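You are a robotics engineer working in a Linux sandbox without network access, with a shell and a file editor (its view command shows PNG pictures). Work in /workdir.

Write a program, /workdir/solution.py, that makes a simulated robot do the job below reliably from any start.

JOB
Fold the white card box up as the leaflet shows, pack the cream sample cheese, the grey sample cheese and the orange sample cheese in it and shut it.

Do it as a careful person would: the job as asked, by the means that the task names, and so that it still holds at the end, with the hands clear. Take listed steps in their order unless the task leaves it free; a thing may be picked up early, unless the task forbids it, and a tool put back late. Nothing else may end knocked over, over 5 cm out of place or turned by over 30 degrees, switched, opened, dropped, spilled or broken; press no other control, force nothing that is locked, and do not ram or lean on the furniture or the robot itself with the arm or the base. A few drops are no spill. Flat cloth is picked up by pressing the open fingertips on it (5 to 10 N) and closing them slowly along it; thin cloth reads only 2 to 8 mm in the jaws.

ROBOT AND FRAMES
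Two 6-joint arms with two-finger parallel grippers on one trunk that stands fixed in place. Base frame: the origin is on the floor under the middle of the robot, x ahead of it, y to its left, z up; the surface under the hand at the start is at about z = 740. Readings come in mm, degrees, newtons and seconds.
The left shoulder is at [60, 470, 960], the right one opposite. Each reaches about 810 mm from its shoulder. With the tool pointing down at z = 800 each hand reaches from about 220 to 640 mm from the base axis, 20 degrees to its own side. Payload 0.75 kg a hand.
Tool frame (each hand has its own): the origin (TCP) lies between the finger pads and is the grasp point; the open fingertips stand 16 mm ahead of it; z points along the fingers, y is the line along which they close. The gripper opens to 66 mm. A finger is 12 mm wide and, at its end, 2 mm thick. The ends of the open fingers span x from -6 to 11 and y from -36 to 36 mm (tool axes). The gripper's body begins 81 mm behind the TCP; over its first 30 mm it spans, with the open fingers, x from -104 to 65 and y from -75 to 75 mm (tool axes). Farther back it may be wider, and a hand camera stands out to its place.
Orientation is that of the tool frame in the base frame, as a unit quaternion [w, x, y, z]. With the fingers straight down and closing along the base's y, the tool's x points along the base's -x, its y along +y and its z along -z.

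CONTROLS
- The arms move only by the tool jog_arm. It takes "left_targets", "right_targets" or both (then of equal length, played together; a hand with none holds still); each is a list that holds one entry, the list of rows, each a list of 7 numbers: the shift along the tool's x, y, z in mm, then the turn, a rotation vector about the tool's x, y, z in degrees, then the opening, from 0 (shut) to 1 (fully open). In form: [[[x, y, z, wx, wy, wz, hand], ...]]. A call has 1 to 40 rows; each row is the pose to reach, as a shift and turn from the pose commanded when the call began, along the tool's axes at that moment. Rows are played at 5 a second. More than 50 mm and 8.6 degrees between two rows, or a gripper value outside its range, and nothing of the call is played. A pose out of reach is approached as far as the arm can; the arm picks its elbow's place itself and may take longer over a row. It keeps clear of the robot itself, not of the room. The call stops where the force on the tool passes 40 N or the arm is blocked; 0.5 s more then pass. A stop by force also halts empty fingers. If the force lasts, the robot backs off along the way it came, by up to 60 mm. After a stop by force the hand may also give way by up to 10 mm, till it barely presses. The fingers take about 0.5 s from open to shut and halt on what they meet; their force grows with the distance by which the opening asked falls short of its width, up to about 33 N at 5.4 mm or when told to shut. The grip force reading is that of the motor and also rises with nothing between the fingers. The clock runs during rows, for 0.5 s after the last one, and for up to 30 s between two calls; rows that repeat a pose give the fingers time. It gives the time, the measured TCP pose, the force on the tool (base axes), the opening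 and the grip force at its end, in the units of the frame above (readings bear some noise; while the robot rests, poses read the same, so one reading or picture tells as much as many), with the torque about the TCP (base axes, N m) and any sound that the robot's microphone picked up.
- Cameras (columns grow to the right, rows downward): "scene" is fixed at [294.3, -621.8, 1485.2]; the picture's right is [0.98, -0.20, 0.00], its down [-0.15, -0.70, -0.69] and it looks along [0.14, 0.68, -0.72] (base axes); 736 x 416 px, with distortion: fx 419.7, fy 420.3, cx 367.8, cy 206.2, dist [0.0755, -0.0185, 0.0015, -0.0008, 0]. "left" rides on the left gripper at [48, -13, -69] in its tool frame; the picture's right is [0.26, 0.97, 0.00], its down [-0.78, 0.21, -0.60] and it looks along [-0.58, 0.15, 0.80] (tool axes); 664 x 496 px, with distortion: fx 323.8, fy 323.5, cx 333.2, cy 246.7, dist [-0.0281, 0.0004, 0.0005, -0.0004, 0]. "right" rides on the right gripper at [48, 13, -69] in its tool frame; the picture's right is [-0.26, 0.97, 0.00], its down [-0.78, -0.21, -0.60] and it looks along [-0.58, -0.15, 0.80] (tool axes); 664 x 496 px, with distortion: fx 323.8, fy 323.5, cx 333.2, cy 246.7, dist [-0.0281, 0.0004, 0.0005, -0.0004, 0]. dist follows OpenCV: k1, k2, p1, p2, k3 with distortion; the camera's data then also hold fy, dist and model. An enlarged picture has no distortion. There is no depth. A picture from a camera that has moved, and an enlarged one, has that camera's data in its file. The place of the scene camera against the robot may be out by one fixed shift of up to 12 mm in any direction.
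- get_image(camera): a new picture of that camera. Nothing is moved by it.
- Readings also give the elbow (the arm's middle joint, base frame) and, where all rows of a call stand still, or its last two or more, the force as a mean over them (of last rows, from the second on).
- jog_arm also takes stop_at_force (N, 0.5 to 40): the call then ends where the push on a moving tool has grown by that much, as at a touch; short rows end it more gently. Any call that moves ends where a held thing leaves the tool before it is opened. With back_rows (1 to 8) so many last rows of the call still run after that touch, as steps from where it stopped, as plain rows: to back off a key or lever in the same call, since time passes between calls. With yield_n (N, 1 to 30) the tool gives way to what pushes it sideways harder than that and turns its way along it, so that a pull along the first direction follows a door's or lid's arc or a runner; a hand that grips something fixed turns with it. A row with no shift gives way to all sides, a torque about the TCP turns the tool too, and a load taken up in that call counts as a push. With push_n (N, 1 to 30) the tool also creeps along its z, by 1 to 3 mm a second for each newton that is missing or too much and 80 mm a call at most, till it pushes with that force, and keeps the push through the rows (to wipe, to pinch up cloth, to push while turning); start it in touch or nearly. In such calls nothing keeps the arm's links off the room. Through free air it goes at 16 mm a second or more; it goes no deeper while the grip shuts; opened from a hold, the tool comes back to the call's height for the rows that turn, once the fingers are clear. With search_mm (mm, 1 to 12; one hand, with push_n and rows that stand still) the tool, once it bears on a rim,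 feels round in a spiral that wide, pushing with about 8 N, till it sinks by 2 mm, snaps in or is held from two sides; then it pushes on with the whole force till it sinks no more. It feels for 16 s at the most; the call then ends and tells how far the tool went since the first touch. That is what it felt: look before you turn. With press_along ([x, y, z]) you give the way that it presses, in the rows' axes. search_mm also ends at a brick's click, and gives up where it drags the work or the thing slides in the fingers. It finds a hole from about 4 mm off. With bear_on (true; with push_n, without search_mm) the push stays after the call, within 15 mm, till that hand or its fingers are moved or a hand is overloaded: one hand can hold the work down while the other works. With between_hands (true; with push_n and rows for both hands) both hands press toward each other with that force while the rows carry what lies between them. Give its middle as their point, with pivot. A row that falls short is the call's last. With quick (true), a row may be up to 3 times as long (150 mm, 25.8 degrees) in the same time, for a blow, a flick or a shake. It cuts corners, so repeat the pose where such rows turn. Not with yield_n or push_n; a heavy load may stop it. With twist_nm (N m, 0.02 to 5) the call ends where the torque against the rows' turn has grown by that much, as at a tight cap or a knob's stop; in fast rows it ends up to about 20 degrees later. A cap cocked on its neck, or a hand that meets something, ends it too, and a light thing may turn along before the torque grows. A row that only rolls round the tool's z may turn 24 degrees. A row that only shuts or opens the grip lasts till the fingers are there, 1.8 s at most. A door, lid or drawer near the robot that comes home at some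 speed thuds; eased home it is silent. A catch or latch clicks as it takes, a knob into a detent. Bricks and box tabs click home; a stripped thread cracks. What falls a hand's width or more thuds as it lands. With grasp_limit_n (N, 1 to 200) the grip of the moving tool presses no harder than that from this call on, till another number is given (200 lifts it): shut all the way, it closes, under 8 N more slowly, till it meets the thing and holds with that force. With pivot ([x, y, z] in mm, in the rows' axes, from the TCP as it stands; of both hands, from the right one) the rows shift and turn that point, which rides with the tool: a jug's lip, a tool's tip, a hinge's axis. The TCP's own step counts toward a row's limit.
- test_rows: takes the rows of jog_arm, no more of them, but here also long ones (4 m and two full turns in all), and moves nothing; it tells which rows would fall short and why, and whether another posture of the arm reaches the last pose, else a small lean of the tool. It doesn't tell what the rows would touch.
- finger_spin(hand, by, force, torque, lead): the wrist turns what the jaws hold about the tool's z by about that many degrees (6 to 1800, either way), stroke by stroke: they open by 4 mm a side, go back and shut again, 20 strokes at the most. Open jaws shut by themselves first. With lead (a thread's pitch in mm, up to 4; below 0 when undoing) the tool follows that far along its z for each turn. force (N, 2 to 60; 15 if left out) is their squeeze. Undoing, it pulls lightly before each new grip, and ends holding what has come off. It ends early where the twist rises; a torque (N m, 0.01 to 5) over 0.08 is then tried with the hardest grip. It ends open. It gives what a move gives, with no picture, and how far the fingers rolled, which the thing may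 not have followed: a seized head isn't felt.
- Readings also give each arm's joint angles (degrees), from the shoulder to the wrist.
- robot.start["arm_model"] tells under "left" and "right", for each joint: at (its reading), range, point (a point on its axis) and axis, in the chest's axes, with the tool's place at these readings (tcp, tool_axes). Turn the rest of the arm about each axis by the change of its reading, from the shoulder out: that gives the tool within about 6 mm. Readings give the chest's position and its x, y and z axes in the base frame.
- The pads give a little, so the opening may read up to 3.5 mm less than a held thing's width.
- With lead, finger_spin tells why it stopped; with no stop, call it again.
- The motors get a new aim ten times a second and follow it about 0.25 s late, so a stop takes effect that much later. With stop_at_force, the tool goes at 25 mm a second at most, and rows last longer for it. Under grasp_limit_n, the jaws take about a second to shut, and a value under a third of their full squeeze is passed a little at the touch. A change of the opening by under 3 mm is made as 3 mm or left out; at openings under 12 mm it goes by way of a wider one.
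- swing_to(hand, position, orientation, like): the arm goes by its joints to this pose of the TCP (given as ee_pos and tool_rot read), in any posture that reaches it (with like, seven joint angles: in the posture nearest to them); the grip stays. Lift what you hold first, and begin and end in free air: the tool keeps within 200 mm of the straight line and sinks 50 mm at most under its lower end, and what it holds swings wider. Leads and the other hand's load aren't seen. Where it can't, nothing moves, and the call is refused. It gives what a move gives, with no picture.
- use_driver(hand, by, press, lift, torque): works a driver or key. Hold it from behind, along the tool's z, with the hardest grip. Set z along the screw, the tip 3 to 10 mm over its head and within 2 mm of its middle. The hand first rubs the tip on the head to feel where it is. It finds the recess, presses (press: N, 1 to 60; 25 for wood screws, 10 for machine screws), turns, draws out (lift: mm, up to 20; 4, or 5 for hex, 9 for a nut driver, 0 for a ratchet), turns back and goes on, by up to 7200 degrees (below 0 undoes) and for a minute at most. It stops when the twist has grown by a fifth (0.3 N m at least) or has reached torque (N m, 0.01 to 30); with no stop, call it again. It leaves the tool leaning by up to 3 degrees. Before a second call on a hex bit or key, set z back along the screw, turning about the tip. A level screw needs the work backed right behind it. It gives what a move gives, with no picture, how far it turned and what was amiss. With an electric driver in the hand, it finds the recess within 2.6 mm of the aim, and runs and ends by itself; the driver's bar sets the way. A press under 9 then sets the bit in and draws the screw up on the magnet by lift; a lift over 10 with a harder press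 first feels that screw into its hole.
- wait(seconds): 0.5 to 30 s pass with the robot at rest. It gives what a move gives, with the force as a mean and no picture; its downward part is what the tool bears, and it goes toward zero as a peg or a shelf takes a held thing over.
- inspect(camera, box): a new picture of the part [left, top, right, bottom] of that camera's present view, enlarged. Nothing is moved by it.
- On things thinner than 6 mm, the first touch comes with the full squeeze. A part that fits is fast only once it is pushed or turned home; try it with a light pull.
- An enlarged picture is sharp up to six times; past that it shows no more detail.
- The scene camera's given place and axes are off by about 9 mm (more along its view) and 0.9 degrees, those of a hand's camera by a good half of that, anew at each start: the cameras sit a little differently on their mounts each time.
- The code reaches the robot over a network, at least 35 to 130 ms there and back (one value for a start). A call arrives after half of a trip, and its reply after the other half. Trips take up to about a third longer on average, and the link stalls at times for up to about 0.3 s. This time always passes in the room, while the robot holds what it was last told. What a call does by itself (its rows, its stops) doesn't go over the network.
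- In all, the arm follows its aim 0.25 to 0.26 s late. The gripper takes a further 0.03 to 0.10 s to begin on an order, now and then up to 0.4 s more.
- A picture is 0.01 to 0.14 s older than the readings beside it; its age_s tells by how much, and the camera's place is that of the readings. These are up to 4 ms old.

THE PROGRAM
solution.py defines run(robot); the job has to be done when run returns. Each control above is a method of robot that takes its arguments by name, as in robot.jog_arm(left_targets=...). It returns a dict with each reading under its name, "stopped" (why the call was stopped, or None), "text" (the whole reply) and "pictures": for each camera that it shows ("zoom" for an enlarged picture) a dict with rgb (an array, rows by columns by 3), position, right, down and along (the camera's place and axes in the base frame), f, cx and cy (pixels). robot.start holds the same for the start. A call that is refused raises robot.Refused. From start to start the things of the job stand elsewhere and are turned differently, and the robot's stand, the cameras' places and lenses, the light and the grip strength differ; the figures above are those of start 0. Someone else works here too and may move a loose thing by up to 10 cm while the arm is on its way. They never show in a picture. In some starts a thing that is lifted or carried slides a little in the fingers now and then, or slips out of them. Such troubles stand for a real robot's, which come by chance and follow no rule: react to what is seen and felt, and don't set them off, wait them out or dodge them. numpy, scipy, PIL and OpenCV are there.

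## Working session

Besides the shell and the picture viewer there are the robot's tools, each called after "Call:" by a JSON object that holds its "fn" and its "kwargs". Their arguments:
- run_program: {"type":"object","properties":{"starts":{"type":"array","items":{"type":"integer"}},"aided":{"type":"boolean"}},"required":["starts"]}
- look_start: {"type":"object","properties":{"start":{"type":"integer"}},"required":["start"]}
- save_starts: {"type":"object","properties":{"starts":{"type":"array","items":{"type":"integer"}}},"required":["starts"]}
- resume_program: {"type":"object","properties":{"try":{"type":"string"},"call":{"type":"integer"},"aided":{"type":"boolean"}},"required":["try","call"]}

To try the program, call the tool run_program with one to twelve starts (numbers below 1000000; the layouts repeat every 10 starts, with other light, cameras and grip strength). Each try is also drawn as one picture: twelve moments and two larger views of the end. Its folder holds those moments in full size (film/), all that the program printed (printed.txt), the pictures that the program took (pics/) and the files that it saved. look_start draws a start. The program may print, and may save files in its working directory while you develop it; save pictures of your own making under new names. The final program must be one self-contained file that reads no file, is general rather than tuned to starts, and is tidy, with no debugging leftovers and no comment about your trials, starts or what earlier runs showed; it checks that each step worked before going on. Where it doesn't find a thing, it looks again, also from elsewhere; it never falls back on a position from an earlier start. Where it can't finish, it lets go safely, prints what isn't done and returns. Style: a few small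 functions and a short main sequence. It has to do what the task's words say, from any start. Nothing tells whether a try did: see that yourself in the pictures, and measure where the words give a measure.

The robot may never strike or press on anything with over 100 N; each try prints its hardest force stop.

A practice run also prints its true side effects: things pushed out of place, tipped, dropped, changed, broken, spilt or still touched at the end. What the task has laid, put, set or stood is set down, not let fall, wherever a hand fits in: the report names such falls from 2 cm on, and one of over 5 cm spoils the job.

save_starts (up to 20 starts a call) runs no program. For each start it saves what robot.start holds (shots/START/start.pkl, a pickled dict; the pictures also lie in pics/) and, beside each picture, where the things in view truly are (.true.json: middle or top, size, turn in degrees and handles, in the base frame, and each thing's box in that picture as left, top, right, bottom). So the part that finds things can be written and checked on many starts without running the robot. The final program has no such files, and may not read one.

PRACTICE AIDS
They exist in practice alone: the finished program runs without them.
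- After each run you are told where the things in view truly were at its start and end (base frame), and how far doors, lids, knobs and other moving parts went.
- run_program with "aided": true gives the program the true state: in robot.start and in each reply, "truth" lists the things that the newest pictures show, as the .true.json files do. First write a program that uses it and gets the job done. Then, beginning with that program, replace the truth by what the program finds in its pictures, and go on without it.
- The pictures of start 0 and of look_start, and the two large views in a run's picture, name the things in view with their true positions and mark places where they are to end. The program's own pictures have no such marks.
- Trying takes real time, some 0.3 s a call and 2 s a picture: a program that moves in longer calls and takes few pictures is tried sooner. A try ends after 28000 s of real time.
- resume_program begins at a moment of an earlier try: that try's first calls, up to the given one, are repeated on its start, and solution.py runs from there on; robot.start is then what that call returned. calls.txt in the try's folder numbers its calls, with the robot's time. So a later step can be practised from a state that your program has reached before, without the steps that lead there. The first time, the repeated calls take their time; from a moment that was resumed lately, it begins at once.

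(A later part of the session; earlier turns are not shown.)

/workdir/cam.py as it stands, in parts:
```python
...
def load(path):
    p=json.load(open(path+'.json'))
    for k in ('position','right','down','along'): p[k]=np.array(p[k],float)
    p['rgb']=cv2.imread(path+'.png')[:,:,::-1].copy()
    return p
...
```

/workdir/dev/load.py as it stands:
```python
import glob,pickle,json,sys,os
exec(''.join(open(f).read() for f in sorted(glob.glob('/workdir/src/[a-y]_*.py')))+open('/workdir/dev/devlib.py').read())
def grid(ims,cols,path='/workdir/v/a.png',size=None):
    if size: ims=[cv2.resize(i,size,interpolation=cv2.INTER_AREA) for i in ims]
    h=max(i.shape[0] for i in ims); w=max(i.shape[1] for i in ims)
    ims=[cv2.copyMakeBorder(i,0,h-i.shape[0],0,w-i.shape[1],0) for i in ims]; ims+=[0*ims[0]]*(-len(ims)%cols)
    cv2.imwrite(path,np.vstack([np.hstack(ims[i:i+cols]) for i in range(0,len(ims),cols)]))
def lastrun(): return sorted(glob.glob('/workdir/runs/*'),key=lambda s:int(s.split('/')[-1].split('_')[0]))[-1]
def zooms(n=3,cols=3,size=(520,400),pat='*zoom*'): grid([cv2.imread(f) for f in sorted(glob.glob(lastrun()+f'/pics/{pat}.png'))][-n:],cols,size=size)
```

```bash
cd /workdir && cat src/f_stance.py
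```

```text
# ---------------------------------------------------------------- holding and folding card

HOLD_FORCE = 16.0
TABLE_FRICTION = 0.3
SLIDE_SLIP = 1.12  # the fingers go this much farther than the card that they slide


class Stance:
    """A hand's attitude in a frame: fingers along -z, jaws along x, leaning toward +y by lean degrees."""

    def __init__(self, frame, lean=0.0, facing=1):
        self.frame, self.lean, self.facing = frame, lean, facing

    def aim(self, x, z, finger, opening, roll=0.0, y=0.0, push=(0, 0, 0), grip=None):
        """The outer (1) or inner (-1) fingertip at x, y, z; a roll above 0 raises the outer one."""
        axes = self.frame[:3, :3]
        hand = axes @ (turn(Y, -roll) @ turn(X, self.lean))[:3, :3]
        corner = 2.5 + 8 * np.clip(-self.facing * self.lean / 5, -1, 1)
        return Aim(apply(self.frame, (x, y, z)), -hand[:, 2], self.facing * hand[:, 0],
                   (corner, self.facing * finger * (opening / 2 + 1), 16), opening if grip is None else grip,
                   axes @ push)

    def span(self, inner, outer, push=(0, 0)):
        """Both fingertips at given x, z."""
        x, z = np.subtract(outer, inner)
        return self.aim(*inner, -1, np.hypot(x, z) - 2, np.degrees(np.arctan2(z, x)), 0, (push[0], 0, push[1]))


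def crease_frame(state, name):
    """Frame on a panel's crease where that lies on the table: x along the unfolded panel, z up."""
    _, point, axis, _ = PANELS[name]
    frame = motion(point)
    frame[:3, :3] = np.column_stack([np.cross(Z, axis), -axis, Z])
    return box_pose(state) @ frame


def on_arc(angle, radius, behind=0.0):
    """Place in a crease frame of a point behind the outer face of a panel at this angle."""
    a = np.radians(angle)
    return radius * np.cos(a) + behind * np.sin(a), radius * np.sin(a) - behind * np.cos(a)


def pressing(side, point, force=0.0, drag=(0, 0, 0)):
    """Nearly shut fingertips on a point, pressing down; the hand leans as far as its reach needs."""
    reach = np.linalg.norm((point - SHOULDER[side])[:2])
    axes = leaning(side, point, np.interp(reach, (590, 690), (15, 45))).pose[:3, :3]
    return Aim(point, axes[:, 2], axes[:, 1], (10.5, 0, 16), 8, np.add(drag, (0, 0, -force)))


def slide_box(rig, goal, spots, force=10.0):
    """Press both hands on the card and slide it over the table to goal (x, y, yaw), sideways first."""
    start = rig.state["box"]
    change = np.r_[goal[:2], start[2:5], goal[2]] - start

    def at(side, part, height=0.0):
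        box = start + SLIDE_SLIP * change * [part ** 2, part * (2 - part), 0, 0, 0, part ** 2]
        return apply(box_pose({"box": box}), (*spots[side], HALF_CARD + height))

    def dragging(side, part):
        way = unit(at(side, part + 0.2) - at(side, part))
        digging = way @ unit(at(side, part) - SHOULDER[side])
        return pressing(side, at(side, part), force * (1 - 0.35 * digging), TABLE_FRICTION * force * way)

    rig.move(**{side: [pressing(side, at(side, 0, h)) for h in (90, 15)] for side in SIDES})
    glance(rig)
    rig.move(50, **{side: [pressing(side, at(side, 0), f) for f in (0, force / 2, force)] for side in SIDES})
    rig.move(70, **{side: [dragging(side, part) for part in np.linspace(0, 1, 7)] for side in SIDES})
    rig.move(70, **{side: [pressing(side, at(side, 1, h), f)
                           for h, f in ((0, force), (0, force / 2), (0, 0), (15, 0), (90, 0))] for side in SIDES})
    rig.state["box"] = start + change


def drag_box(rig, goal):
    """Take the box by its locked front wall and draw it over the table to goal (x, y, yaw)."""
    def aim(box, height, opening):
        return Stance(crease_frame(dict(rig.state, box=box), "front"), -18).aim(-3.5, height, 0, opening)

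    start = rig.state["box"]
    end = np.r_[goal[:2], start[2:5], goal[2]]
    rig.move(options={"grasp_limit_n": 12}, left=[aim(start, height, 28) for height in (130, 68)])
    glance(rig)
    rig.move(60, left=[aim(start, 30, 28)] + [aim(start, 30, 0)] * 6)
    rig.move(60, left=[aim(start + (end - start) * part, 30, 0) for part in np.linspace(0, 1, 6)])
    rig.move(80, left=[aim(end, height, 26) for height in (30, 30, 30, 70, 130)])
    rig.state["box"] = end


class Hold:
    """One hand that pins the card to the table while the other works."""

    def __init__(self, rig, side, spot, lean=35, facing=1, force=HOLD_FORCE, run_in=0, roll=0):
        self.rig, self.side, self.force, self.run_in, self.roll = rig, side, force, run_in, roll
        self.stance = Stance(box_pose(rig.state) @ motion((*spot, HALF_CARD)), -OUTWARD[side] * lean, facing)

    def aim(self, height=0.0, share=1.0, drag=(0, 0, 0), short=0.0):
        aim = self.stance.aim(0, height, -np.sign(self.roll), 8, self.roll, OUTWARD[self.side] * short)
        aim.push = np.add(drag, (0, 0, -self.force * share))
        return aim

    def above(self):
        return self.aim(100, 0, short=50 + self.run_in)

    def __enter__(self):
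        self.rig.move(**{self.side: [self.above(), self.aim(10, 0, short=self.run_in)]})
        glance(self.rig)
        self.rig.move(50, **{self.side: [self.aim(8, 0)] + [self.aim(0, share) for share in (0, 0.5, 1)]})
        return self

    def __exit__(self, failure, *_):
        if failure is None:
            self.rig.move(150, **{self.side: [self.aim(0, 0.5), self.aim(0, 0), self.aim(8, 0), self.aim(10, 0, short=self.run_in), self.above()]})

    def against(self, speed, side, aims, options=None):
        """Move the other hand, and take up the sideways push that it gives."""
        self.rig.move(speed, options, **{side: aims, self.side: [self.aim(drag=aim.push * [-0.7, -0.7, 0]) for aim in aims]})


def pry_up(hold, side, stance, length, y, force, roll=24):
    """Pin the card beside a crease with one finger, and lift the panel's edge with the other till it stays up."""
    def aim(turned, width, z=HALF_CARD, press=0.0, shove=0.0, grip=None):
        return stance.aim(pin, z + max(turned, 0) / 20, -1, width, turned, y, shove * inward - press * Z, grip)

    def span(turned):
        return -pin * np.cos(np.radians(turned)) + np.sqrt(length ** 2 - (pin * np.sin(np.radians(turned))) ** 2)

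    rig, pin = hold.rig, max(length - 62, -16)
    inward = unit((apply(np.linalg.inv(stance.frame), hold.stance.frame[:3, 3]) - (length, y, 0)) * (1, 1, 0))
    rig.move(**{side: [aim(0, FULL_OPENING, 70)]})
    for level in (-2.3, -2.3, -3, -1.7, -3, -2.3):
        rig.move(options={"grasp_limit_n": 14}, **{side: [aim(level, FULL_OPENING, 14)]})
        rig.move(40, **{side: [aim(level, FULL_OPENING, press=share * force) for share in (0, 0.5, 1)]})
        hold.against(40, side, [aim(level - i / 20, span(0), press=force, shove=2 * i, grip=0) for i in (1, 2, 3)])
        hold.against(60, side, [aim(turned, span(turned), press=force, shove=np.interp(turned, (12, 30), (7, 3)), grip=0)
                                for turned in np.arange(1, roll, 3.2)])
        width = rig.reading[side + "_gripper_width"]
        held = width > length * 0.6 and rig.reading[side + "_finger_force"] > 4
        hold.against(80, side, [aim(roll, span(roll), press=force / 2, grip=0), aim(roll, span(roll) + 4),
                                aim(roll, span(roll) + 4, 14), aim(roll / 2, FULL_OPENING, 45)])
        if held:
            return
    raise Failed("the edge of a panel could not be lifted")


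def crease_push(angle, radius, stiffness):
    """The force in a crease frame that holds a panel at this angle."""
    force = stiffness * np.radians(6 + 0.45 * angle) * 1000 / radius
    return -force * np.sin(np.radians(angle)), 0, force * np.cos(np.radians(angle))


class Sweep:
    """A fingertip that gets under the lifted edge of a panel and carries it round its crease."""

    def __init__(self, rig, side, stance, length, y, start, rolls=(-12, -12), stiffness=0.24, knuckle=0.0):
        self.rig, self.side, self.stance, self.length, self.y = rig, side, stance, length, y
        self.start, self.rolls, self.stiffness, self.knuckle = start, rolls, stiffness, knuckle

    def aim(self, angle, clear=0.0):
        roll = np.interp(angle, (self.start, 50), self.rolls)
        ramp = np.radians(min(5 - roll, 90 - angle))
        overlap = np.interp(angle, (self.start, 60), (self.length * np.sin(np.radians(self.start)) - 1.5, 13))
        x, z = np.sum([on_arc(0.42 * angle, self.knuckle), on_arc(angle, self.length - self.knuckle, HALF_CARD + clear),
                       (-overlap * np.sin(ramp) - np.interp(angle, (self.start, 70), (4, 0)), -overlap * np.cos(ramp))], 0)
        return self.stance.aim(x, z, 1, np.interp(angle, (40, 100, 125), (62, 26, 13)), roll, self.y,
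                               crease_push(angle, self.length - 8, self.stiffness * (clear == 0)))

    def beyond(self, height, short=10.0, press=0.0):
        return self.stance.aim(self.length + short, height, 1, 62, self.rolls[0], self.y, (0, 0, -press))

    def carry(self, hold, top):
        self.rig.move(options={"grasp_limit_n": 200}, **{self.side: [self.beyond(60), self.beyond(20)]})
        self.rig.move(50, **{self.side: [self.beyond(1), self.beyond(1, press=2), self.beyond(1, -2, 2)]})
        hold.against(70, self.side, [self.aim(angle) for angle in np.linspace(self.start, top, 2 + top // 11)])

    def leave(self, top):
        back = [self.aim(angle, 6) for angle in np.linspace(top - 10, top / 2, 5)]
        self.rig.move(120, **{self.side: back + [self.stance.aim(self.length + 5, 85, 1, 26, self.rolls[1], self.y)]})


def fold_ear(hold, side, s, end, pinch):
    """Swing an ear in with one finger and pinch it toward its wall, so that it springs back to a right angle."""
    frame = box_pose(hold.rig.state) @ motion((s * 76.5, end * 78.4, 0), (0, 0, 90 - 90 * s))
    stance = Stance(frame, -s * end * 42, s)

    def aim(inner, along, z, outer, push=(0, 0)):
        return stance.aim(inner, z, -1, outer - inner, 0, s * end * along, (push[0], s * end * push[1], 0))

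    hold.rig.move(**{side: [aim(33, 50, 75, 41), aim(33, 50, 17, 41)]})
    hold.against(80, side, [aim(20, 50, 18, 38), aim(-5, 45, 20, 34, (-0.8, -0.4)), aim(-25, 30, 23, 32, (-0.7, -1.2)),
                            aim(-35, 9, 25, 28, (0, -2)), aim(-33, -12, 24, 14, (1, -2.2)), aim(-23, -25, 22, 3, (0, -1.7))])
    hold.against(60, side, [aim(1 - pinch, -31, 22, 1, (-1, -0.5))] * 4)
    hold.against(80, side, [aim(-23, -25, 22, 1.5, (-1, -1)), aim(-29, -16, 28, 1.5, (-0.7, -1))])
    hold.against(80, side, [aim(-29, -12, 55, 2), aim(-30, 20, 85, 10)])


def on_roll(wall, curl, radius):
    """Place in the front crease's frame of a point on the inner wall's outer face."""
    return np.sum([on_arc(wall, 49), on_arc(wall + min(curl - 15, 90), 7), on_arc(wall + curl, radius, HALF_CARD)], 0)


def lift_hook(hold, hook):
    """Take the hook between the fingers and lift the front wall off the table with it."""
    stance = Stance(crease_frame(hold.rig.state, "front"), -22, 1)

    def aim(wall, opening, height=26, lift=0.0):
        x, z = np.add(on_arc(wall, 49), on_arc(hook + wall / 2, height))
        return stance.aim(x + 1, z, 0, opening, hook - 90 + wall / 2, 0, (0, 0, lift))

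    hold.rig.move(left=[aim(0, 56, 90), aim(0, 56)])
    hold.rig.move(left=[aim(0, 0)] * 3)
    hold.against(60, "left", [aim(wall, 0, lift=4) for wall in (5, 15, 27, 40)])
    hold.rig.robot.wait(seconds=4)
    hold.against(80, "left", [aim(28, 0), aim(20, 0), aim(18, 50), aim(14, 50, 80)])


def behind_front(frame, angle, clear=(0, 0)):
    """The outer finger behind the front wall at this angle, the inner one over the hook."""
    x, z = on_arc(angle, 39, HALF_CARD)
    push = np.add(crease_push(angle, 40, 0.24 * min(1, 65 / angle)), (0, 0, -2 * (angle > 60))) * (not any(clear))
    return Stance(frame).aim(x + clear[0], max(z, 6) + clear[1], 1, FULL_OPENING, np.interp(angle, (60, 88), (-55, -40)), 0, push)


def raise_front(hold, frame, start, top):
    hold.rig.move(left=[behind_front(frame, start, clear) for clear in ((40, 80), (24, 35), (18, 6))])
    hold.rig.move(60, left=[behind_front(frame, start, (x, 0)) for x in (16, 4)])
    hold.against(60, "left", [behind_front(frame, angle) for angle in np.linspace(start + 12, top, (top - start) // 11)])


def leave_front(rig, frame):
    rig.move(80, left=[behind_front(frame, angle, (3, 0)) for angle in (75, 60, 45)]
             + [behind_front(frame, 40, clear) for clear in ((20, 6), (50, 60))])


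def roll_over(hold, frame):
    """One finger keeps the front wall upright, while the other presses the inner wall down past the ears."""
    rig, bias, height = hold.rig, 0.0, 0.0
    for curl, radius, inward, down in ((62, 30, 3.5, 0), (82, 30, 2.5, 2), (100, 30, 1, 3), (115, 31, 0, 4),
                                       (130, 33, 0, 5), (145, 34, 0, 4), (160, 35, 0, 3)):
        x, z = on_roll(87, curl, radius)
        stance = Stance(frame, np.interp(curl, (82, 130), (0, -14)))
        for _ in range(5):
            drop = max(z - 39, min(height, z + 12) - 39, 0)
            aim = stance.aim(x, z, -1, np.hypot(3 - x, drop), -np.degrees(np.arctan2(drop, 3 - x)), 0,
                             (bias - inward, 0, -down))
            hold.against(40, "left", [aim])
            reached, _, height = apply(np.linalg.inv(frame) @ rig.pose("left"), aim.tip)
            blocked = curl >= 115 and height > 46
            bias = np.clip(bias - 0.3 * (reached - x) + 1.5 * blocked, -3, 4)
            if not blocked:
                break
        else:
            raise Failed("the inner wall is stuck on the ears")


def lock_front(rig, stance):
    """Pinch the double wall and rock it: leaning out lifts the tabs over the floor, leaning in drives them home."""
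    def aim(roll, width=10, press=0.0):
        return stance.aim(1 - width / 2, 14, 0, 0, roll, 0, (0, 0, -press))

    rig.move(40, left=[aim(2, 18)] * 5)
    clicks = 0
    for out in (-9, -6, -11, -6, -9):
        rig.move(40, left=[aim(roll, 12) for roll in (0, out / 3, out * 2 / 3, out, out, -4, -4)])
        clicks += rig.reading["text"].count("click")
        rig.move(40, left=[aim(roll, 10, press) for roll, press in ((-1, 3), (2, 7), (5, 11), (8, 13), (8, 13))])
        clicks += rig.reading["text"].count("click")
        if clicks >= 2:
            break
    rig.move(80, left=[aim(0), stance.aim(-4, 14, 0, 30), stance.aim(-4, 70, 0, 30), stance.aim(-4, 70, 0, 4)])
    rig.move(40, left=[stance.aim(-4, z, 0, 4, 0, 0, (0, 0, -press))
                       for z, press in ((70, 0), (70, 0), (58, 0), (51, 7), (51, 14), (51, 14), (51, 5), (70, 0))])


def on_flap(frame, wall, clear=(0, 0)):
    """The outer finger on the outside of the standing flap, with back wall and lid in line at this angle."""
    x, z = np.add(on_arc(wall, 202), on_arc(wall + 68, 20, HALF_CARD)) + clear
    return Stance(frame, 0, -1).aim(x, z, 1, FULL_OPENING, np.interp(wall, (0, 90), (-45, -30)))
```

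```bash
cd /workdir && cat src/g_fold.py src/y_main.py
```

```text
# ---------------------------------------------------------------- the folding steps

def bend_panel(hold, name, length, y, s, top, dwell, stiffness):
    """Lift a panel at the far (1) or near (-1) side, or the flap (0), with the right hand and hold it overbent."""
    rig, facing = hold.rig, s or -1
    pry_lean, force, lean = {1: (4, 18, 30), -1: (0, 12, -8), 0: (0, 12, 0)}[s]
    if fold(rig.state, name) < 9:
        pry_up(hold, "right", Stance(crease_frame(rig.state, name), pry_lean, facing), length, y, force)
        rig.state = with_folds(rig.state, {name: 18})
        glance(rig)
    sweep = Sweep(rig, "right", Stance(crease_frame(rig.state, name), lean, facing), length, y, 12, stiffness=stiffness)
    sweep.carry(hold, top)
    rig.robot.wait(seconds=dwell)
    sweep.leave(top)


def raise_side(rig, s):
    with Hold(rig, "left", (0, 45), 35, -1) as hold:
        bend_panel(hold, ("side", s), 49.5, -50 * s, s, 148 + 2 * s, 30, 0.24)


def turn_back_ear(rig, s):
    with Hold(rig, "left", (0, 45), 35, -1) as hold:
        fold_ear(hold, "right", s, -1, 7)


def turn_front_ear(rig, s):
    with Hold(rig, "right", (0, -25), 20) as hold:
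        fold_ear(hold, "left", s, 1, 22)


def curl_front(rig):
    """Fold rim and inner wall back over the front wall while that lies flat, so that they stay as a hook."""
    if fold(rig.state, "rim") + fold(rig.state, "inner") < 7:
        with Hold(rig, "right", (0, -25), 20) as hold:
            pry_up(hold, "left", Stance(crease_frame(rig.state, "rim"), -24), 54.1, -12, 10, roll=34)
        rig.state = with_folds(rig.state, {"rim": 10, "inner": 8})
        glance(rig)
    sweep = Sweep(rig, "left", Stance(crease_frame(rig.state, "rim")), 55, -58, 9, (-31, -42), 0.13, 7)
    rig.move(left=[sweep.beyond(60)])
    with Hold(rig, "right", (0, 89), 35, force=13, run_in=30) as hold:
        sweep.carry(hold, 135)
        rig.robot.wait(seconds=10)
        sweep.leave(135)


def lift_front(rig):
    """Bring the front wall up against the ears, and leave it standing off the table."""
    with Hold(rig, "right", (0, -15), 25) as hold:
        if fold(rig.state, "front") < 10:
            lift_hook(hold, fold(rig.state, "rim") + fold(rig.state, "inner"))
            rig.state = with_folds(rig.state, {"front": 12})
            glance(rig)
        frame = crease_frame(rig.state, "front")
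        raise_front(hold, frame, 8, 91)
        rig.robot.wait(seconds=10)
        leave_front(rig, frame)


def close_front(rig):
    """Roll the inner wall over the ears and click its tabs home."""
    with Hold(rig, "right", (0, -108), 20) as hold:
        frame = crease_frame(rig.state, "front")
        raise_front(hold, frame, 40, 87)
        roll_over(hold, frame)
        lock_front(rig, Stance(frame, -14))


def bend_wing(rig, s):
    with Hold(rig, "left", (0, -155), 30, -1, roll=20) as hold:
        bend_panel(hold, ("wing", s), 42, -245 * s, s, 160, 4, 0.2)


def bend_flap(rig):
    with Hold(rig, "left", (0, -155), 30, -1, roll=20) as hold:
        bend_panel(hold, "flap", 41.7, 0, 0, 96, 2, 0.13)


def raise_back(rig):
    """Carry the lid up by its flap till the back wall stands against the ears."""
    with Hold(rig, "left", (0, 15), 24, -1):
        frame = crease_frame(rig.state, "back")
        rig.move(right=[on_flap(frame, 0, clear) for clear in ((60, 70), (40, 10), (22, -3))])
        rig.move(60, right=[on_flap(frame, 0)])
        rig.move(120, right=[on_flap(frame, wall) for wall in range(10, 101, 10)])
        rig.robot.wait(seconds=15)
        rig.move(150, right=[on_flap(frame, wall) for wall in range(90, 41, -12)])
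        rig.move(150, right=[on_flap(frame, 42, (10, 60))])


# ---------------------------------------------------------------- the job

TRIES = 6
WORK_X, WORK_YAW = 402.0, 3.0

# Where the box lies for a step (its y), and how it is brought there.
FLAT = (-75, partial(slide_box, spots={"left": (0, 50), "right": (0, -200)}))
HOOKED = (-75, partial(slide_box, spots={"left": (0, -25), "right": (0, -230)}))
LOCKED = (35, drag_box)

# What to do, where, the usual angles of its panels afterwards, and the range that their sum has to lie in.
FOLDING = (
    *((partial(raise_side, s=s), FLAT, {("side", s): 86}, (76, 105)) for s in (1, -1)),
    *((partial(turn_back_ear, s=s), FLAT, {("back ear", s): 90}, (75, 115)) for s in (-1, 1)),
    *((partial(turn_front_ear, s=s), FLAT, {("front ear", s): 82}, (68, 110)) for s in (-1, 1)),
    (curl_front, FLAT, {"rim": 63, "inner": 12}, (50, 125)),
    (lift_front, HOOKED, {"front": 49}, (28, 95)),
    (close_front, HOOKED, {"front": 89, "rim": 90, "inner": 90}, (252, 295)),
    *((partial(bend_wing, s=s), LOCKED, {("wing", s): 94}, (83, 120)) for s in (1, -1)),
    (bend_flap, LOCKED, {"flap": 56}, (35, 85)),
    (raise_back, LOCKED, {"back": 40}, (22, 95)),
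)
SHUTTING = (shut_lid, LOCKED, {"back": 88, "lid": 94}, (178, 192))


def keep_trying(rig, action, trouble):
    for _ in range(TRIES):
        with one_try(rig):
            return action(rig)
    raise Failed(trouble)


def place_box(rig, y, bring, slack=1.0):
    """Bring the box to where both hands can work on it, unless it is there."""
    for _ in range(4):
        x_now, y_now, yaw = rig.state["box"][[0, 1, 5]]
        if max(abs(x_now - WORK_X) / 11, abs(y_now - y) / 14, abs(yaw - WORK_YAW + 1) / 6.5) < slack:
            return
        bring(rig, (WORK_X, y, WORK_YAW))
        survey(rig)


def fold_step(rig, action, place, usual, limits):
    for attempt in range(TRIES):
        with one_try(rig):
            place_box(rig, *place, 0.7 if attempt else 1)
            action(rig)
        survey(rig, usual)
        if limits[0] <= sum(fold(rig.state, name) for name in usual) <= limits[1]:
            return
    raise Failed(f"these panels are not folded: {list(usual)}")


def pack_cheese(rig, name):
    for _ in range(TRIES):
        with one_try(rig):
            place_box(rig, *LOCKED, 2)
            carry_cheese(rig, name, find_cheese(rig, name), place_in_box(rig, name))
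        if is_packed(rig, name, survey(rig)):
            return
    raise Failed(f"the {name} cheese is not in the box")


def run(robot):
    rig = Rig(robot)
    to_do = ["folding the box", *(f"packing the {name} cheese" for name in CHEESES), "shutting the box"]
    try:
        keep_trying(rig, calibrate, "the flat box was not found")
        keep_trying(rig, make_room, "the cheeses were not found, or are in the way")
        survey(rig)
        for step in FOLDING:
            fold_step(rig, *step)
        to_do.pop(0)
        for name in CHEESES:
            pack_cheese(rig, name)
            to_do.pop(0)
        fold_step(rig, *SHUTTING)
        print("The box is folded, packed and shut.")
    except (Failed, robot.Refused) as why:
        let_go(rig)
        print(f"Not done: {', '.join(to_do)} ({why}).")
```

```bash
cd /workdir && cat src/h_find.py src/h_pack.py src/i_shut.py; cat mk.py; cat dev/f0.py; cat dev/devlib.py 2>/dev/null | head -150
```

```text
# ---------------------------------------------------------------- finding the cheeses

# Colour of each top against the table (log of red over blue, log of green), and the score that proves a cheese.
CHEESES = {"cream": (-0.23, 0.33), "grey": (-0.44, 0.03), "orange": (0.37, -0.08)}
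SURE = {"cream": 0.45, "grey": 0.69, "orange": 0.45}
CHEESE_MIDDLE = 18.0


def cheese_score(state, view, name, places, gap):
    """For each place, how well the top has a cheese's colour, times the share of its outline that stands out."""
    sight = unit_rows(places - view.camera(state)[:3, 3])[:, None]
    across, angles = unit_rows(np.cross(sight, X)), np.radians(np.arange(0, 360, 12))[:, None]
    out = np.cos(angles) * across + np.sin(angles) * np.cross(sight, across)
    ring = unit_rows(out * (1, 1, 0))
    rim = places[:, None] + 18 * ring + 10 * np.sign(out) * Z + 8 * out
    colour = cv2.GaussianBlur(np.dstack([view.wood, np.log(view.rgb[..., 1] + 20)]), (0, 0), 1.2)
    colour -= np.median(colour[view.wood > 0.35], 0) + CHEESES[name]
    pixels = [view.project(state, p) for p in (places[:, None] + 9 * ring + 18 * Z, rim - gap * out, rim + gap * out)]
    top, inner, outer = (sample(colour, p) for p in pixels)
    like = np.exp(-((np.median(top, 1) / (0.15, 0.26)) ** 2).sum(1) ** 2)
    contrast = np.tanh(np.linalg.norm((inner - outer) * (1, 0.4), axis=2) / 0.17) * np.exp(-(inner[..., 0] / 0.3) ** 2)
    seen = sample(view.clear, pixels[1]) * sample(view.clear, pixels[2])
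    return like * (contrast * seen * (inner[..., 1] > -1.2)).sum(1) / np.maximum(seen.sum(1), 0.7 * len(angles))


def spot_cheese(state, view, name, middle, reach):
    """The best place for a cheese within reach mm of a point, and how sure that is (1 is sure enough)."""
    for reach, step, gap in ((reach, 6, 6), (6, 1, 2)):
        steps = np.arange(-reach, reach + 0.1, step)
        places = np.array([(middle[0] + x, middle[1] + y, TABLE_Z + CHEESE_MIDDLE) for x in steps for y in steps])
        middle = places[cheese_score(state, view, name, places, gap).argmax()]
    return middle - CHEESE_MIDDLE * Z, cheese_score(state, view, name, middle[None], 4)[0] / SURE[name]


def find_cheese(rig, name, near=()):
    """Look for a cheese with the left hand's camera from one place after another, then with the scene camera."""
    sightings = []
    for x, y in (*near, (420, 260), (590, 250), (520, 80), (330, 90), (520, 400)):
        rig.move(left=[watch_pose("left", np.array([x, y, TABLE_Z]))])
        sightings.append(spot_cheese(rig.state, rig.view("left"), name, (x, y), 180))
        place, sure = max(sightings, key=lambda sighting: sighting[1])
        if sure > (1.15 if len(sightings) < 3 else 1):
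            return place
    rig.move(**{side: [rest_pose(side)] for side in SIDES})
    place, sure = spot_cheese(rig.state, rig.scene_view(np.array([500, 130, TABLE_Z]), 330), name, (500, 130), 300)
    if sure < 1:
        raise Failed(f"the {name} cheese is not to be seen")
    return place


# ---------------------------------------------------------------- packing the cheeses

CHEESE_GRIP = 4.0
PLACES = dict(zip(CHEESES, ((-31, -28, 0), (31, -28, 0), (0, 26, -85))))  # x, y, hand's heading, in the box frame


class Stand:
    """Where a cheese stands, and from which heading the left hand takes it there."""

    def __init__(self, point, heading=None):
        away = point - SHOULDER["left"]
        self.point, self.heading = point, np.degrees(np.arctan2(away[1], away[0])) if heading is None else heading

    def aim(self, lean, height=0.0, opening=None, back=0.0):
        axes = (turn(Z, self.heading) @ turn(Y, -lean))[:3, :3]
        return Aim(self.point + (20 + height) * Z, -axes[:, 2], axes[:, 1], (2.5, 0, 9 + back), opening)

    def least_lean(self, rig):
        spare = motion(10 * unit((self.point - SHOULDER["left"]) * (1, 1, 0)))
        for lean in range(6, 61, 2):
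            if all(rig.solve("left", spare @ self.aim(lean, height).pose) is not None for height in (0, 70)):
                return lean
        raise Failed("a cheese is out of reach")


def place_in_box(rig, name):
    x, y, heading = PLACES[name]
    return Stand(apply(box_pose(rig.state), (x, y, HALF_CARD)), rig.state["box"][5] + heading)


def stand_at(rig, name, place):
    """How to take a cheese at this place: in the box, with the fingers clear of the walls and the packed ones."""
    def room(heading):
        fingers = inside + np.outer((1, -1), turn(Z, heading)[:2, 1] * 38)
        packed = [PLACES[other][:2] for other in list(PLACES)[:list(PLACES).index(name)]]
        return min([62 - abs(fingers).max()] + [np.linalg.norm(fingers - p, axis=1).min() - 32 for p in packed])

    inside = apply(np.linalg.inv(box_pose(rig.state)), place)[:2]
    if abs(inside).max() > 75:
        return Stand(place)
    return Stand(place, rig.state["box"][5] + max(range(-105, 16, 15), key=room))


def reach_cheese(rig, name, place, least_lean):
    """Bring the open fingers just over a cheese, until two looks agree on its place; gives stand and lean."""
    for _ in range(6):
        stand = stand_at(rig, name, place)
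        lean = max(stand.least_lean(rig), least_lean)
        rig.move(options={"grasp_limit_n": CHEESE_GRIP}, left=[stand.aim(lean, 15, FULL_OPENING, 35 + lean / 2)])
        seen, sure = spot_cheese(rig.state, rig.view("left"), name, place, 108)
        if sure < 1:
            rig.move(left=[stand.aim(lean, 70, FULL_OPENING, 35)])
            seen = find_cheese(rig, name, [place[:2]])
        elif np.linalg.norm(seen - place) < 4:
            return Stand(seen, stand.heading), lean
        place = seen
    raise Failed(f"the {name} cheese does not stay in its place")


def check_grip(rig):
    if not 42 < rig.reading["left_gripper_width"] < 58:
        raise Failed("no cheese is in the fingers")


def carry_cheese(rig, name, place, end):
    """Take a cheese gently by its rind and set it down at another stand."""
    start, lean = reach_cheese(rig, name, place, end.least_lean(rig) - 4)
    end_lean = max(end.least_lean(rig), lean - 6)
    rig.move(80, left=[start.aim(lean, 0, None, 25)] + [start.aim(lean)] * 2 + [start.aim(lean, 0, 0)] * 8)
    check_grip(rig)
    rig.move(120, left=[start.aim(lean, 66), end.aim(end_lean, 63)])
    check_grip(rig)
    rig.move(60, left=[end.aim(end_lean, height) for height in (8, 2, 0)])
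    rig.move(80, left=[end.aim(end_lean, 0, 58)] * 3)
    rig.move(80, left=[end.aim(end_lean, 70, 58)])


def is_packed(rig, name, views):
    """Whether a picture of the box shows this cheese at its place."""
    point = place_in_box(rig, name).point
    return any(spot_cheese(rig.state, view, name, point, 6)[1] > 0.8 for view in views)


def make_room(rig):
    """Set aside any cheese that stands where the left hand has to work."""
    places = {name: find_cheese(rig, name) for name in CHEESES}
    spots = [np.array([x, y, TABLE_Z]) for x in range(370, 561, 10) for y in (250, 280, 310)]
    for name, place in places.items():
        if place[0] < 570 and place[1] < 205:
            places[name] = max(spots, key=lambda p: min(np.linalg.norm(p - q) for q in places.values()))
            carry_cheese(rig, name, place, Stand(places[name]))


# ---------------------------------------------------------------- shutting the lid

AJAR = 151  # degrees by which the lid has turned in all while its flap is folded in


def on_lid(angle, radius):
    """Place in the back crease's frame of a fingertip on the lid, which has turned so far in all."""
    return np.add(on_arc(min(angle, 90), 49), on_arc(angle, radius, HALF_CARD + 1))


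def before_front(front, clear=0.0, height=41.0, push=0.0):
    return front.aim(2.5 + clear, height, -1, 8, -52, 0, (-push, 0, 0))


def behind_lid(back, angle, forward, down):
    """One finger on the lid and one behind the back wall."""
    return back.span(on_lid(angle, 52), (2.5, 40), (-forward, -down))


def felt_lid_angle(rig, back):
    """How far the lid has turned, by where the finger on it has got to."""
    tip = back.aim(0, 0, -1, rig.reading["right_gripper_width"]).tip
    x, _, z = apply(np.linalg.inv(back.frame) @ rig.pose("right"), tip)
    return np.degrees(np.arctan2(z - 49, x)) % 360 + 2


def lower_lid(rig, back, front):
    """Push the lid over from behind, while the left hand keeps the box from sliding."""
    rig.move(options={"grasp_limit_n": 200}, left=[before_front(front, 40, 120), before_front(front, 14)],
             right=[back.aim(x, z, -1, 8, -70) for x, z in ((240, 170), (230, 75), (160, 65))])
    glance(rig)
    pushes = []
    for angle, radius, roll, opening, force in (
            (32, 135, -70, 8, 0), (50, 115, -66, 8, 0.4), (70, 88, -60, 8, 0.9), (90, 62, -54, 24, 1.5),
            (105, 48, -46, 48, 3), (120, 47, -38, 66, 3.5), (135, 48, -32, 66, 3.5), (AJAR - 2, 50, -30, 66, 3)):
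        push = -force * np.sin(np.radians(angle)), 0, force * np.cos(np.radians(angle))
        pushes.append(back.aim(*on_lid(angle, radius), -1, opening, roll, 0, push))
    rig.move(70, left=[before_front(front, push=0.6 * np.hypot(*aim.push[:2])) for aim in pushes], right=pushes)
    rig.move(30, left=[before_front(front, push=4)] * 3, right=[behind_lid(back, AJAR, 5, 2)] * 3)


def tuck_flap(rig, back, front):
    """With the right hand behind the box, fold the flap in with the left and draw it down behind the front wall."""
    def tucking(upper, short=0.0, push=0.0):
        return front.span(upper, (2.5 + short, 40 + min(short, 25) * 0.6), (-push, 0))

    def against_flap(bent):
        x, z = on_lid(lid, 153) + on_arc(lid + bent, 29, HALF_CARD + 1)
        return -163 - x, z

    rig.move(80, left=[before_front(front, 5), before_front(front, 45), tucking((45, 105), 60)],
             right=[behind_lid(back, AJAR, 0, 1.5)] * 3)
    lid, flap = np.clip(felt_lid_angle(rig, back), 148, 160), min(fold(rig.state, "flap"), 55)
    rig.move(80, left=[tucking(np.add(against_flap(flap - 22), (dx, 0)), 30 + dx) for dx in (25, 0)])
    rig.move(30, left=[tucking(against_flap(bent), short, push) for bent, short, push in
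                       ((flap, 22, 0), (72, 13, 1.5), (86, 5, 3), (lid - 55, 0, 5), (lid - 52, 0, 7))],
             right=[behind_lid(back, AJAR, forward, 1) for forward in (0, 1, 3, 5, 7)])
    rig.move(30, left=[tucking((x, z), 0, 7) for x, z in ((-15, 78), (-15, 68), (-14, 58))],
             right=[behind_lid(back, angle, 7, down) for angle, down in ((158, 2), (164, 2.5), (169, 3))])
    rig.move(40, left=[tucking((-13 + short, 57 + min(short, 22)), short, push)
                       for short, push in ((0, 6), (4, 3), (10, 0), (30, 0))],
             right=[behind_lid(back, angle, forward, down)
                    for angle, forward, down in ((170, 5, 6), (172, 2, 8), (175, 0, 10), (179, 0, 11))])


def shut_lid(rig):
    back, front = Stance(crease_frame(rig.state, "back"), 0, -1), Stance(crease_frame(rig.state, "front"))
    lower_lid(rig, back, front)
    tuck_flap(rig, back, front)
    rig.state = with_folds(rig.state, {"flap": 85})
    rig.robot.wait(seconds=10)
    rig.move(60, right=[behind_lid(back, 179, 0, 3), back.span((-48, 62), (8, 46)), back.span((-30, 130), (26, 114))],
             left=[before_front(front, clear, height) for clear, height in ((35, 60), (40, 80), (50, 140))])
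#!/usr/bin/env python3
"""mk.py experiment.py [checkpoint.pkl]: build a practice solution.py"""
import sys,glob,pickle,base64,zlib
s=''.join(open(f).read() for f in sorted(glob.glob('/workdir/src/[a-y]_*.py')))+open('/workdir/dev/devlib.py').read()
if len(sys.argv)>2:
    exec(open('/workdir/dev/getck.py').read()); d=getck(sys.argv[2])
    s+='\nBLOB=%r\n'%base64.b64encode(zlib.compress(pickle.dumps(d))).decode(); print('resume at call',d['n'])
else: s+='\nBLOB=None\n'
s+=open(sys.argv[1]).read()
compile(s,'solution.py','exec'); open('/workdir/solution.py','w').write(s)


import pickle, base64, zlib, time
np.set_printoptions(precision=2, suppress=True, linewidth=200)
TN={'right side':('side',-1),'left side':('side',1),'right front ear':('front ear',-1),'left front ear':('front ear',1),'right back ear':('back ear',-1),'left back ear':('back ear',1),'right lid wing':('wing',-1),'left lid wing':('wing',1),'front wall':'front','wall top':'rim','inner wall':'inner','back wall':'back','lid':'lid','lid flap':'flap'}
def short(n): return n if isinstance(n,str) else ''.join(w[0] for w in n[0].split())+'-+'[n[1]>0]
def truth(rig):
    T=list(SEEN.values()) or rig.reading.get('truth') or []
    ang={TN[t['name'][15:]]:t['now'] for t in T if 'now' in t}
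    b=[t for t in T if t['name']=='white card box']
    return (None if not b else np.array([*b[0]['centre'],b[0]['tilt'],0,b[0]['yaw']%360-180])),ang
LAST={}; SEEN={}
def tell(rig,tag=''):
    b,ang=truth(rig)
    s=f"[{rig.robot.n}] {tag} t={rig.reading['t']:.0f} {None if b is None else ','.join(f'{v:.0f}' for v in b[[0,1,5]])} "+' '.join(f'{short(k)}={v:.0f}' for k,v in ang.items() if abs(v-LAST.get(k,0))>1.5); LAST.update(ang)
    for h in SIDES:
        e=(rig.pose(h)[:3,3]-rig.goal(h)[:3,3])
        if rig.pose(h)[2,3]<900 and (h,e.round(0).tolist())!=LAST.get(h): s+=f" |{h[0]} {','.join(f'{v:.0f}' for v in e)} F{np.linalg.norm(rig.reading[h+'_ft_force']):.0f} w{rig.reading[h+'_gripper_width']:.0f}"
        LAST[h]=(h,e.round(0).tolist())
    snd=[l for l in rig.reading['text'].split('\n') if not l.startswith(('t:','left_','right_','chest','left joints','right joints'))]
    print(s,*snd)
class Count:
    def __init__(s,r,n=0): s._r=r; s.n=n; s.start=r.start; s.Refused=r.Refused
    def __getattr__(s,k):
        f=getattr(s._r,k)
        def g(**kw):
            s.n+=1; r=f(**kw)
            if r.get('truth') is not None: SEEN.update({t['name']:t for t in r['truth']})
            return r
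        return g
def checkpoint(rig,name=''): logit(rig); print('checkpoint',name,'call',rig.robot.n)
def restore(robot,blob):
    d=pickle.loads(zlib.decompress(base64.b64decode(blob))); rig=Rig(Count(robot,d.pop('n')))
    for h,v in d.pop('hands').items():
        if 'row' not in v: v['row']=np.r_[v['q'],v['opening'],np.zeros(6)]
        rig.hands[h].__dict__.update({k:v[k] for k in('row','command','lag')})
    sc=d.pop('scene0'); sc['rgb']=np.zeros((416,736,3),np.uint8)
    rig.robot.start=dict(robot.start,pictures={'scene':sc}); rig.__dict__.update(d); return rig
def keep(view,name):
    pickle.dump((view.name,view.lens,view.q),open(f'view_{name}.pkl','wb'))
def B(rig,u,v,h): return apply(box_pose(rig.state),(u,v,h))
def Bd(rig,d): return box_pose(rig.state)[:3,:3]@np.array(d,float)
def snap(rig,r=170,mid=(0,0,20)): return rig.scene_view(B(rig,*mid),r)
def relocate(rig,search=False):
    v=rig.scene_view(B(rig,0,-70,0),260); b,ang=truth(rig)
    for k,a in ang.items(): rig.state['folds'][FOLDS.index(k)]=a
    if search: rig.state=search_box(rig.state,v,40,12)
    rig.state,_=fit(rig.state,[v],{'box':BOX_LOOSE}); print('located',rig.state['box'],agreement(rig.state,[v]))
DRY=False
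def shot(*a,**k): pass
def setf(rig,name,a): rig.state['folds'][FOLDS.index(name)]=a
def grip(rig,h,w,limit=None,rows=3):
    hd=rig.hands[h]; hd.row=hd.row.copy(); hd.row[6]=w
    if DRY: return
    rig.play({h:[(hd.command,w/66)]*rows},**({} if limit is None else {'grasp_limit_n':limit}))
def ang(rig,name): return rig.state['folds'][FOLDS.index(name)] if DRY else truth(rig)[1].get(name,np.nan)
def tipat(rig,h,tip): return apply(np.linalg.inv(box_pose(rig.state)),apply(rig.pose(h),tip)).round(1) if not DRY else 0
LOG={}
def pack(rig):
    d={k:v for k,v in rig.__dict__.items() if k not in('robot','reading','hands')}
    d['hands']={h:dict(rig.hands[h].__dict__) for h in SIDES}; d['n']=rig.robot.n
    d['reading']={k:v for k,v in rig.reading.items() if k!='pictures'}; d['scene0']={k:v for k,v in rig.robot.start['pictures']['scene'].items() if k!='rgb'}
    return pickle.dumps(d)
def logit(rig):
    with open('log.pkl','ab') as f: pickle.dump((rig.robot.n,pack(rig)),f)
_play0=Rig.play
def _logplay(self,aims,**k):
    try: _play0(self,aims,**k)
    finally: logit(self)
Rig.play=_logplay
_run0=run
def run(robot):
    rig=restore(robot,BLOB) if BLOB else Rig(Count(robot))
    if 'main' not in globals():
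        global Rig_
        Rig_=Rig; globals()['Rig']=lambda r:rig
        try: return _run0(robot)
        finally: globals()['Rig']=Rig_
    try: main(rig)
    except Failed as e: print('FAILED',e)
def truebox(rig):
    if DRY: return
    b,a=truth(rig)
    if b is not None: rig.state['box'][[0,1,5]]=b[[0,1,5]]+[2,3,.6]
def A(rig,p,pointing,closing,tip=(3,0,16),w=None,push=(0,0,0)): return Aim(B(rig,*p),Bd(rig,pointing),Bd(rig,closing),tip,w,Bd(rig,push))
QUIET=set()
def note(rig,tag):
    if tag not in QUIET: tell(rig,'  '+tag)
def tipnote(rig,tag,h,st):
    if tag in QUIET: return
    if DRY: return tell(rig,tag)
    w=rig.reading[h+'_gripper_width']; M=np.linalg.inv(st.frame)@rig.pose(h); c=st.aim(0,0,1,0).tip[0]; f=st.facing; b,a=truth(rig)
    print(f'  [{rig.robot.n}] {tag} w={w:.1f} F={rig.reading[h+"_finger_force"]}',apply(M,(c,-f*w/2,16))[[0,2]].round(1),apply(M,(c,f*w/2,16))[[0,2]].round(1),' '.join(f'{short(k)}={v:.0f}' for k,v in a.items() if abs(v-LAST.get(k,0))>1.5))
def held(rig,h,*a,**k):
    H=Hold(rig,h,*a,**k); H.stance.frame[:3,3]+=apply(rig.goal(h),H.aim().tip)-H.stance.frame[:3,3]; return H
def vdump(views): return [(v.name,{k:(cv2.imencode('.png',x)[1] if k=='rgb' else x) for k,x in v.lens.items()},v.q) for v in views]
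def fulltruth(rig):
    b,a=truth(rig); rig.__dict__.setdefault('tf',{}).update(a)
    if b is not None: rig.tb=b
    rig.__dict__.setdefault('tc',{}).update({t['name'].split()[0]:t['centre'] for t in SEEN.values() if 'cheese' in t['name']})
OVERRIDE=False
_cal0,_upd0,_step0,_pack0,_spot0=calibrate,update_box,fold_step,pack_cheese,spot_cheese
def calibrate(rig):
    _cal0(rig); rig.reading=rig.robot.wait(seconds=.5); fulltruth(rig); rig.off=rig.state['box'][[0,1,5]]-rig.tb[[0,1,5]] if 'tb' in rig.__dict__ else 0
    print('cal off',np.round(rig.off,1))
def update_box(rig,views,expected):
    before=rig.state; ok=_upd0(rig,views,expected); fulltruth(rig); aided='tb' in rig.__dict__ and bool(SEEN)
    tb=rig.tb[[0,1,5]]+rig.off if aided else rig.state['box'][[0,1,5]]
    pickle.dump((vdump(views),before,expected,tb,dict(rig.tf) if aided else dict(zip(FOLDS,rig.state['folds'])),rig.tc,rig.state),open(f'look_{rig.robot.n:03d}.pkl','wb'))
    e=rig.state['box'][[0,1,5]]-tb; bad={n:rig.tf[n] for n,a in zip(FOLDS,rig.state['folds']) if aided and n in rig.tf and abs(a-rig.tf[n])>13 and n in expected}
    if not ok or abs(e).max()>4 or set(bad)&set(expected): print(f'  [{rig.robot.n}] LOOK',ok,e.round(),'%.2f %d'%agreement(rig.state,views),' '.join(f'{short(n)}:{fold(rig.state,n):.0f}/{a:.0f}' for n,a in bad.items()))
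    if aided and OVERRIDE:
        rig.state=with_folds(rig.state,bad); ok=True
        if abs(e).max()>4: rig.state['box']=rig.state['box'].copy(); rig.state['box'][[0,1,5]]=tb
    if not DRY: logit(rig)
    return ok
def fold_step(rig,action,place,angles,lim):
    try: _step0(rig,action,place,angles,lim)
    finally: print(f"[{rig.robot.n}] {','.join(f'{v:.0f}' for v in rig.state['box'][[0,1,5]])}",*(f'{short(n)}={fold(rig.state,n):.0f}'+(f'/{rig.tf[n]:.0f}' if n in rig.__dict__.get('tf',{}) else '') for n in angles),end='; ')
def pack_cheese(rig,name):
    _pack0(rig,name); print(f'[{rig.robot.n}] {name}',*([apply(np.linalg.inv(box_pose(rig.state)),rig.tc[name]).round()] if name in rig.__dict__.get('tc',{}) else []),end='; ')
```

```bash
cd /workdir && ls runs | tail -15; ls runs/061_start16; cat runs/061_start16/printed.txt | tail -30; cat dev/logs.py; python3 - <<'E'
import pickle
d=pickle.load(open('shots/0/start.pkl','rb'))
import pprint
pprint.pprint(d['arm_model']['left'])
E
```

```text
059_start4
059_start6
059_start7
059_start9
060_start3
061_start1
061_start10
061_start14
061_start16
061_start18
061_start19
061_start2
061_start3
061_start5
061_start7
calls.txt
film
film.png
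log.pkl
look_054.pkl
look_058.pkl
look_071.pkl
look_075.pkl
look_088.pkl
look_092.pkl
look_102.pkl
look_119.pkl
look_123.pkl
look_136.pkl
look_140.pkl
look_153.pkl
look_157.pkl
look_167.pkl
look_184.pkl
look_188.pkl
look_206.pkl
look_210.pkl
look_228.pkl
look_232.pkl
look_250.pkl
look_254.pkl
look_272.pkl
look_276.pkl
look_287.pkl
look_292.pkl
look_310.pkl
look_314.pkl
look_323.pkl
look_340.pkl
look_344.pkl
look_380.pkl
look_390.pkl
look_400.pkl
look_410.pkl
pics
printed.txt
solution.py
cal off [ 4.  -1.7  0.4]
[119] 400,-69,-8 s+=84/84; [184] 408,-71,1 s-=86/88; [206] 409,-72,1 be-=88/89; [228] 410,-77,0 be+=92/92; [250] 411,-75,-0 fe-=83/84; [272] 411,-71,1 fe+=83/84; [310] 410,-71,1 rim=62/63 inner=11/12; [340] 411,-71,0 front=47/49;   [380] LOOK False [  -2. -133.   78.] 0.04 85 rim:62/22 inner:11/62
  [390] LOOK False [  -2. -133.   78.] 0.06 124 rim:62/22 inner:11/62
  [400] LOOK False [  -2. -133.   78.] 0.07 126 rim:62/22 inner:11/62
  [410] LOOK False [  -2. -133.   78.] 0.08 170 rim:62/22 inner:11/62
[410] 411,-71,1 front=47/41 rim=62/22 inner=11/62; Not done: folding the box, packing the cream cheese, packing the grey cheese, packing the orange cheese, shutting the box (the box is not to be seen).
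#!/usr/bin/env python3
"""logs.py RUNsSTART side n0 n1: tip places in the box frame (actual, goal), forces"""
exec(open('/workdir/dev/load.py').read())
r=sys.argv[1].split('s'); f=open(glob.glob(f'/workdir/runs/{int(r[0]):03d}_start{r[1] if len(r)>1 else "*"}')[0]+'/log.pkl','rb')
while 1:
    try: n,v=pickle.load(f)
    except EOFError: break
    if not int(sys.argv[3])<=n<=int(sys.argv[4]): continue
    d=pickle.loads(v); R=Rig.__new__(Rig); R.state=d['state']; R.reading=d['reading']; R.hands={h:type('H',(),d['hands'][h]) for h in SIDES}
    s=f'{n} '
    for h in SIDES:
        if h[0] not in sys.argv[2]: continue
        M=np.linalg.inv(box_pose(R.state)); w=R.reading[h+'_gripper_width']; J=lambda p: ','.join(f'{v:.0f}' for v in p)
        s+=f"|{h[0]} w{w:.0f} tips {J(apply(M@R.pose(h),(2.5,-w/2-1,16)))} {J(apply(M@R.pose(h),(2.5,w/2+1,16)))} e {J(apply(M@R.pose(h),(2.5,0,16))-apply(M@R.goal(h),(2.5,0,16)))} F {J(R.reading[h+'_ft_force'])} "
    T=R.reading.get('truth') or []; b=[t for t in T if t['name']=='white card box']
    ang={short(TN[t['name'][15:]]):t['now'] for t in T if 'now' in t}
    print(s,J([*b[0]['centre'][:2],b[0]['yaw']%360-180]) if b else '',' '.join(f'{k}={v:.0f}' for k,v in ang.items() if abs(v-LAST.get(k,0))>2),'STOP' if R.reading['stopped'] else ''); LAST.update(ang)
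{'at': [26.18, 1.65, 0.0, 94.97, 0.01, 84.55, 25.96],
 'axis': [[0.0, 0.0, -1.0],
          [0.4411, 0.8974, 0.0],
          [0.0, 0.0, 0.0],
          [0.4411, 0.8974, 0.0],
          [-0.8915, 0.4382, 0.1151],
          [0.4411, 0.8975, -0.0002],
          [0.0183, -0.0087, 0.9998]],
 'point': [[60.0, 470.0, -48.0],
           [60.0, 470.0, 0.0],
           [60.0, 470.0, 0.0],
           [121.2, 439.9, 298.2],
           [299.4, 352.3, 275.1],
           [388.6, 308.5, 263.6],
           [386.7, 309.4, 158.9]],
 'range': [[-175.0, 175.0],
           [-104.0, 70.0],
           [0.0, 0.0],
           [2.0, 178.0],
           [-175.0, 175.0],
           [-105.0, 126.0],
           [-175.0, 175.0]],
 'slides': [False, False, False, False, False, False, False],
 'tcp': [385.0, 310.2, 63.9],
 'tool_axes': [[-0.9998, 0.0029, 0.0175],
               [0.003, 1.0, 0.0087],
               [-0.0175, 0.0087, -0.9998]]}
```

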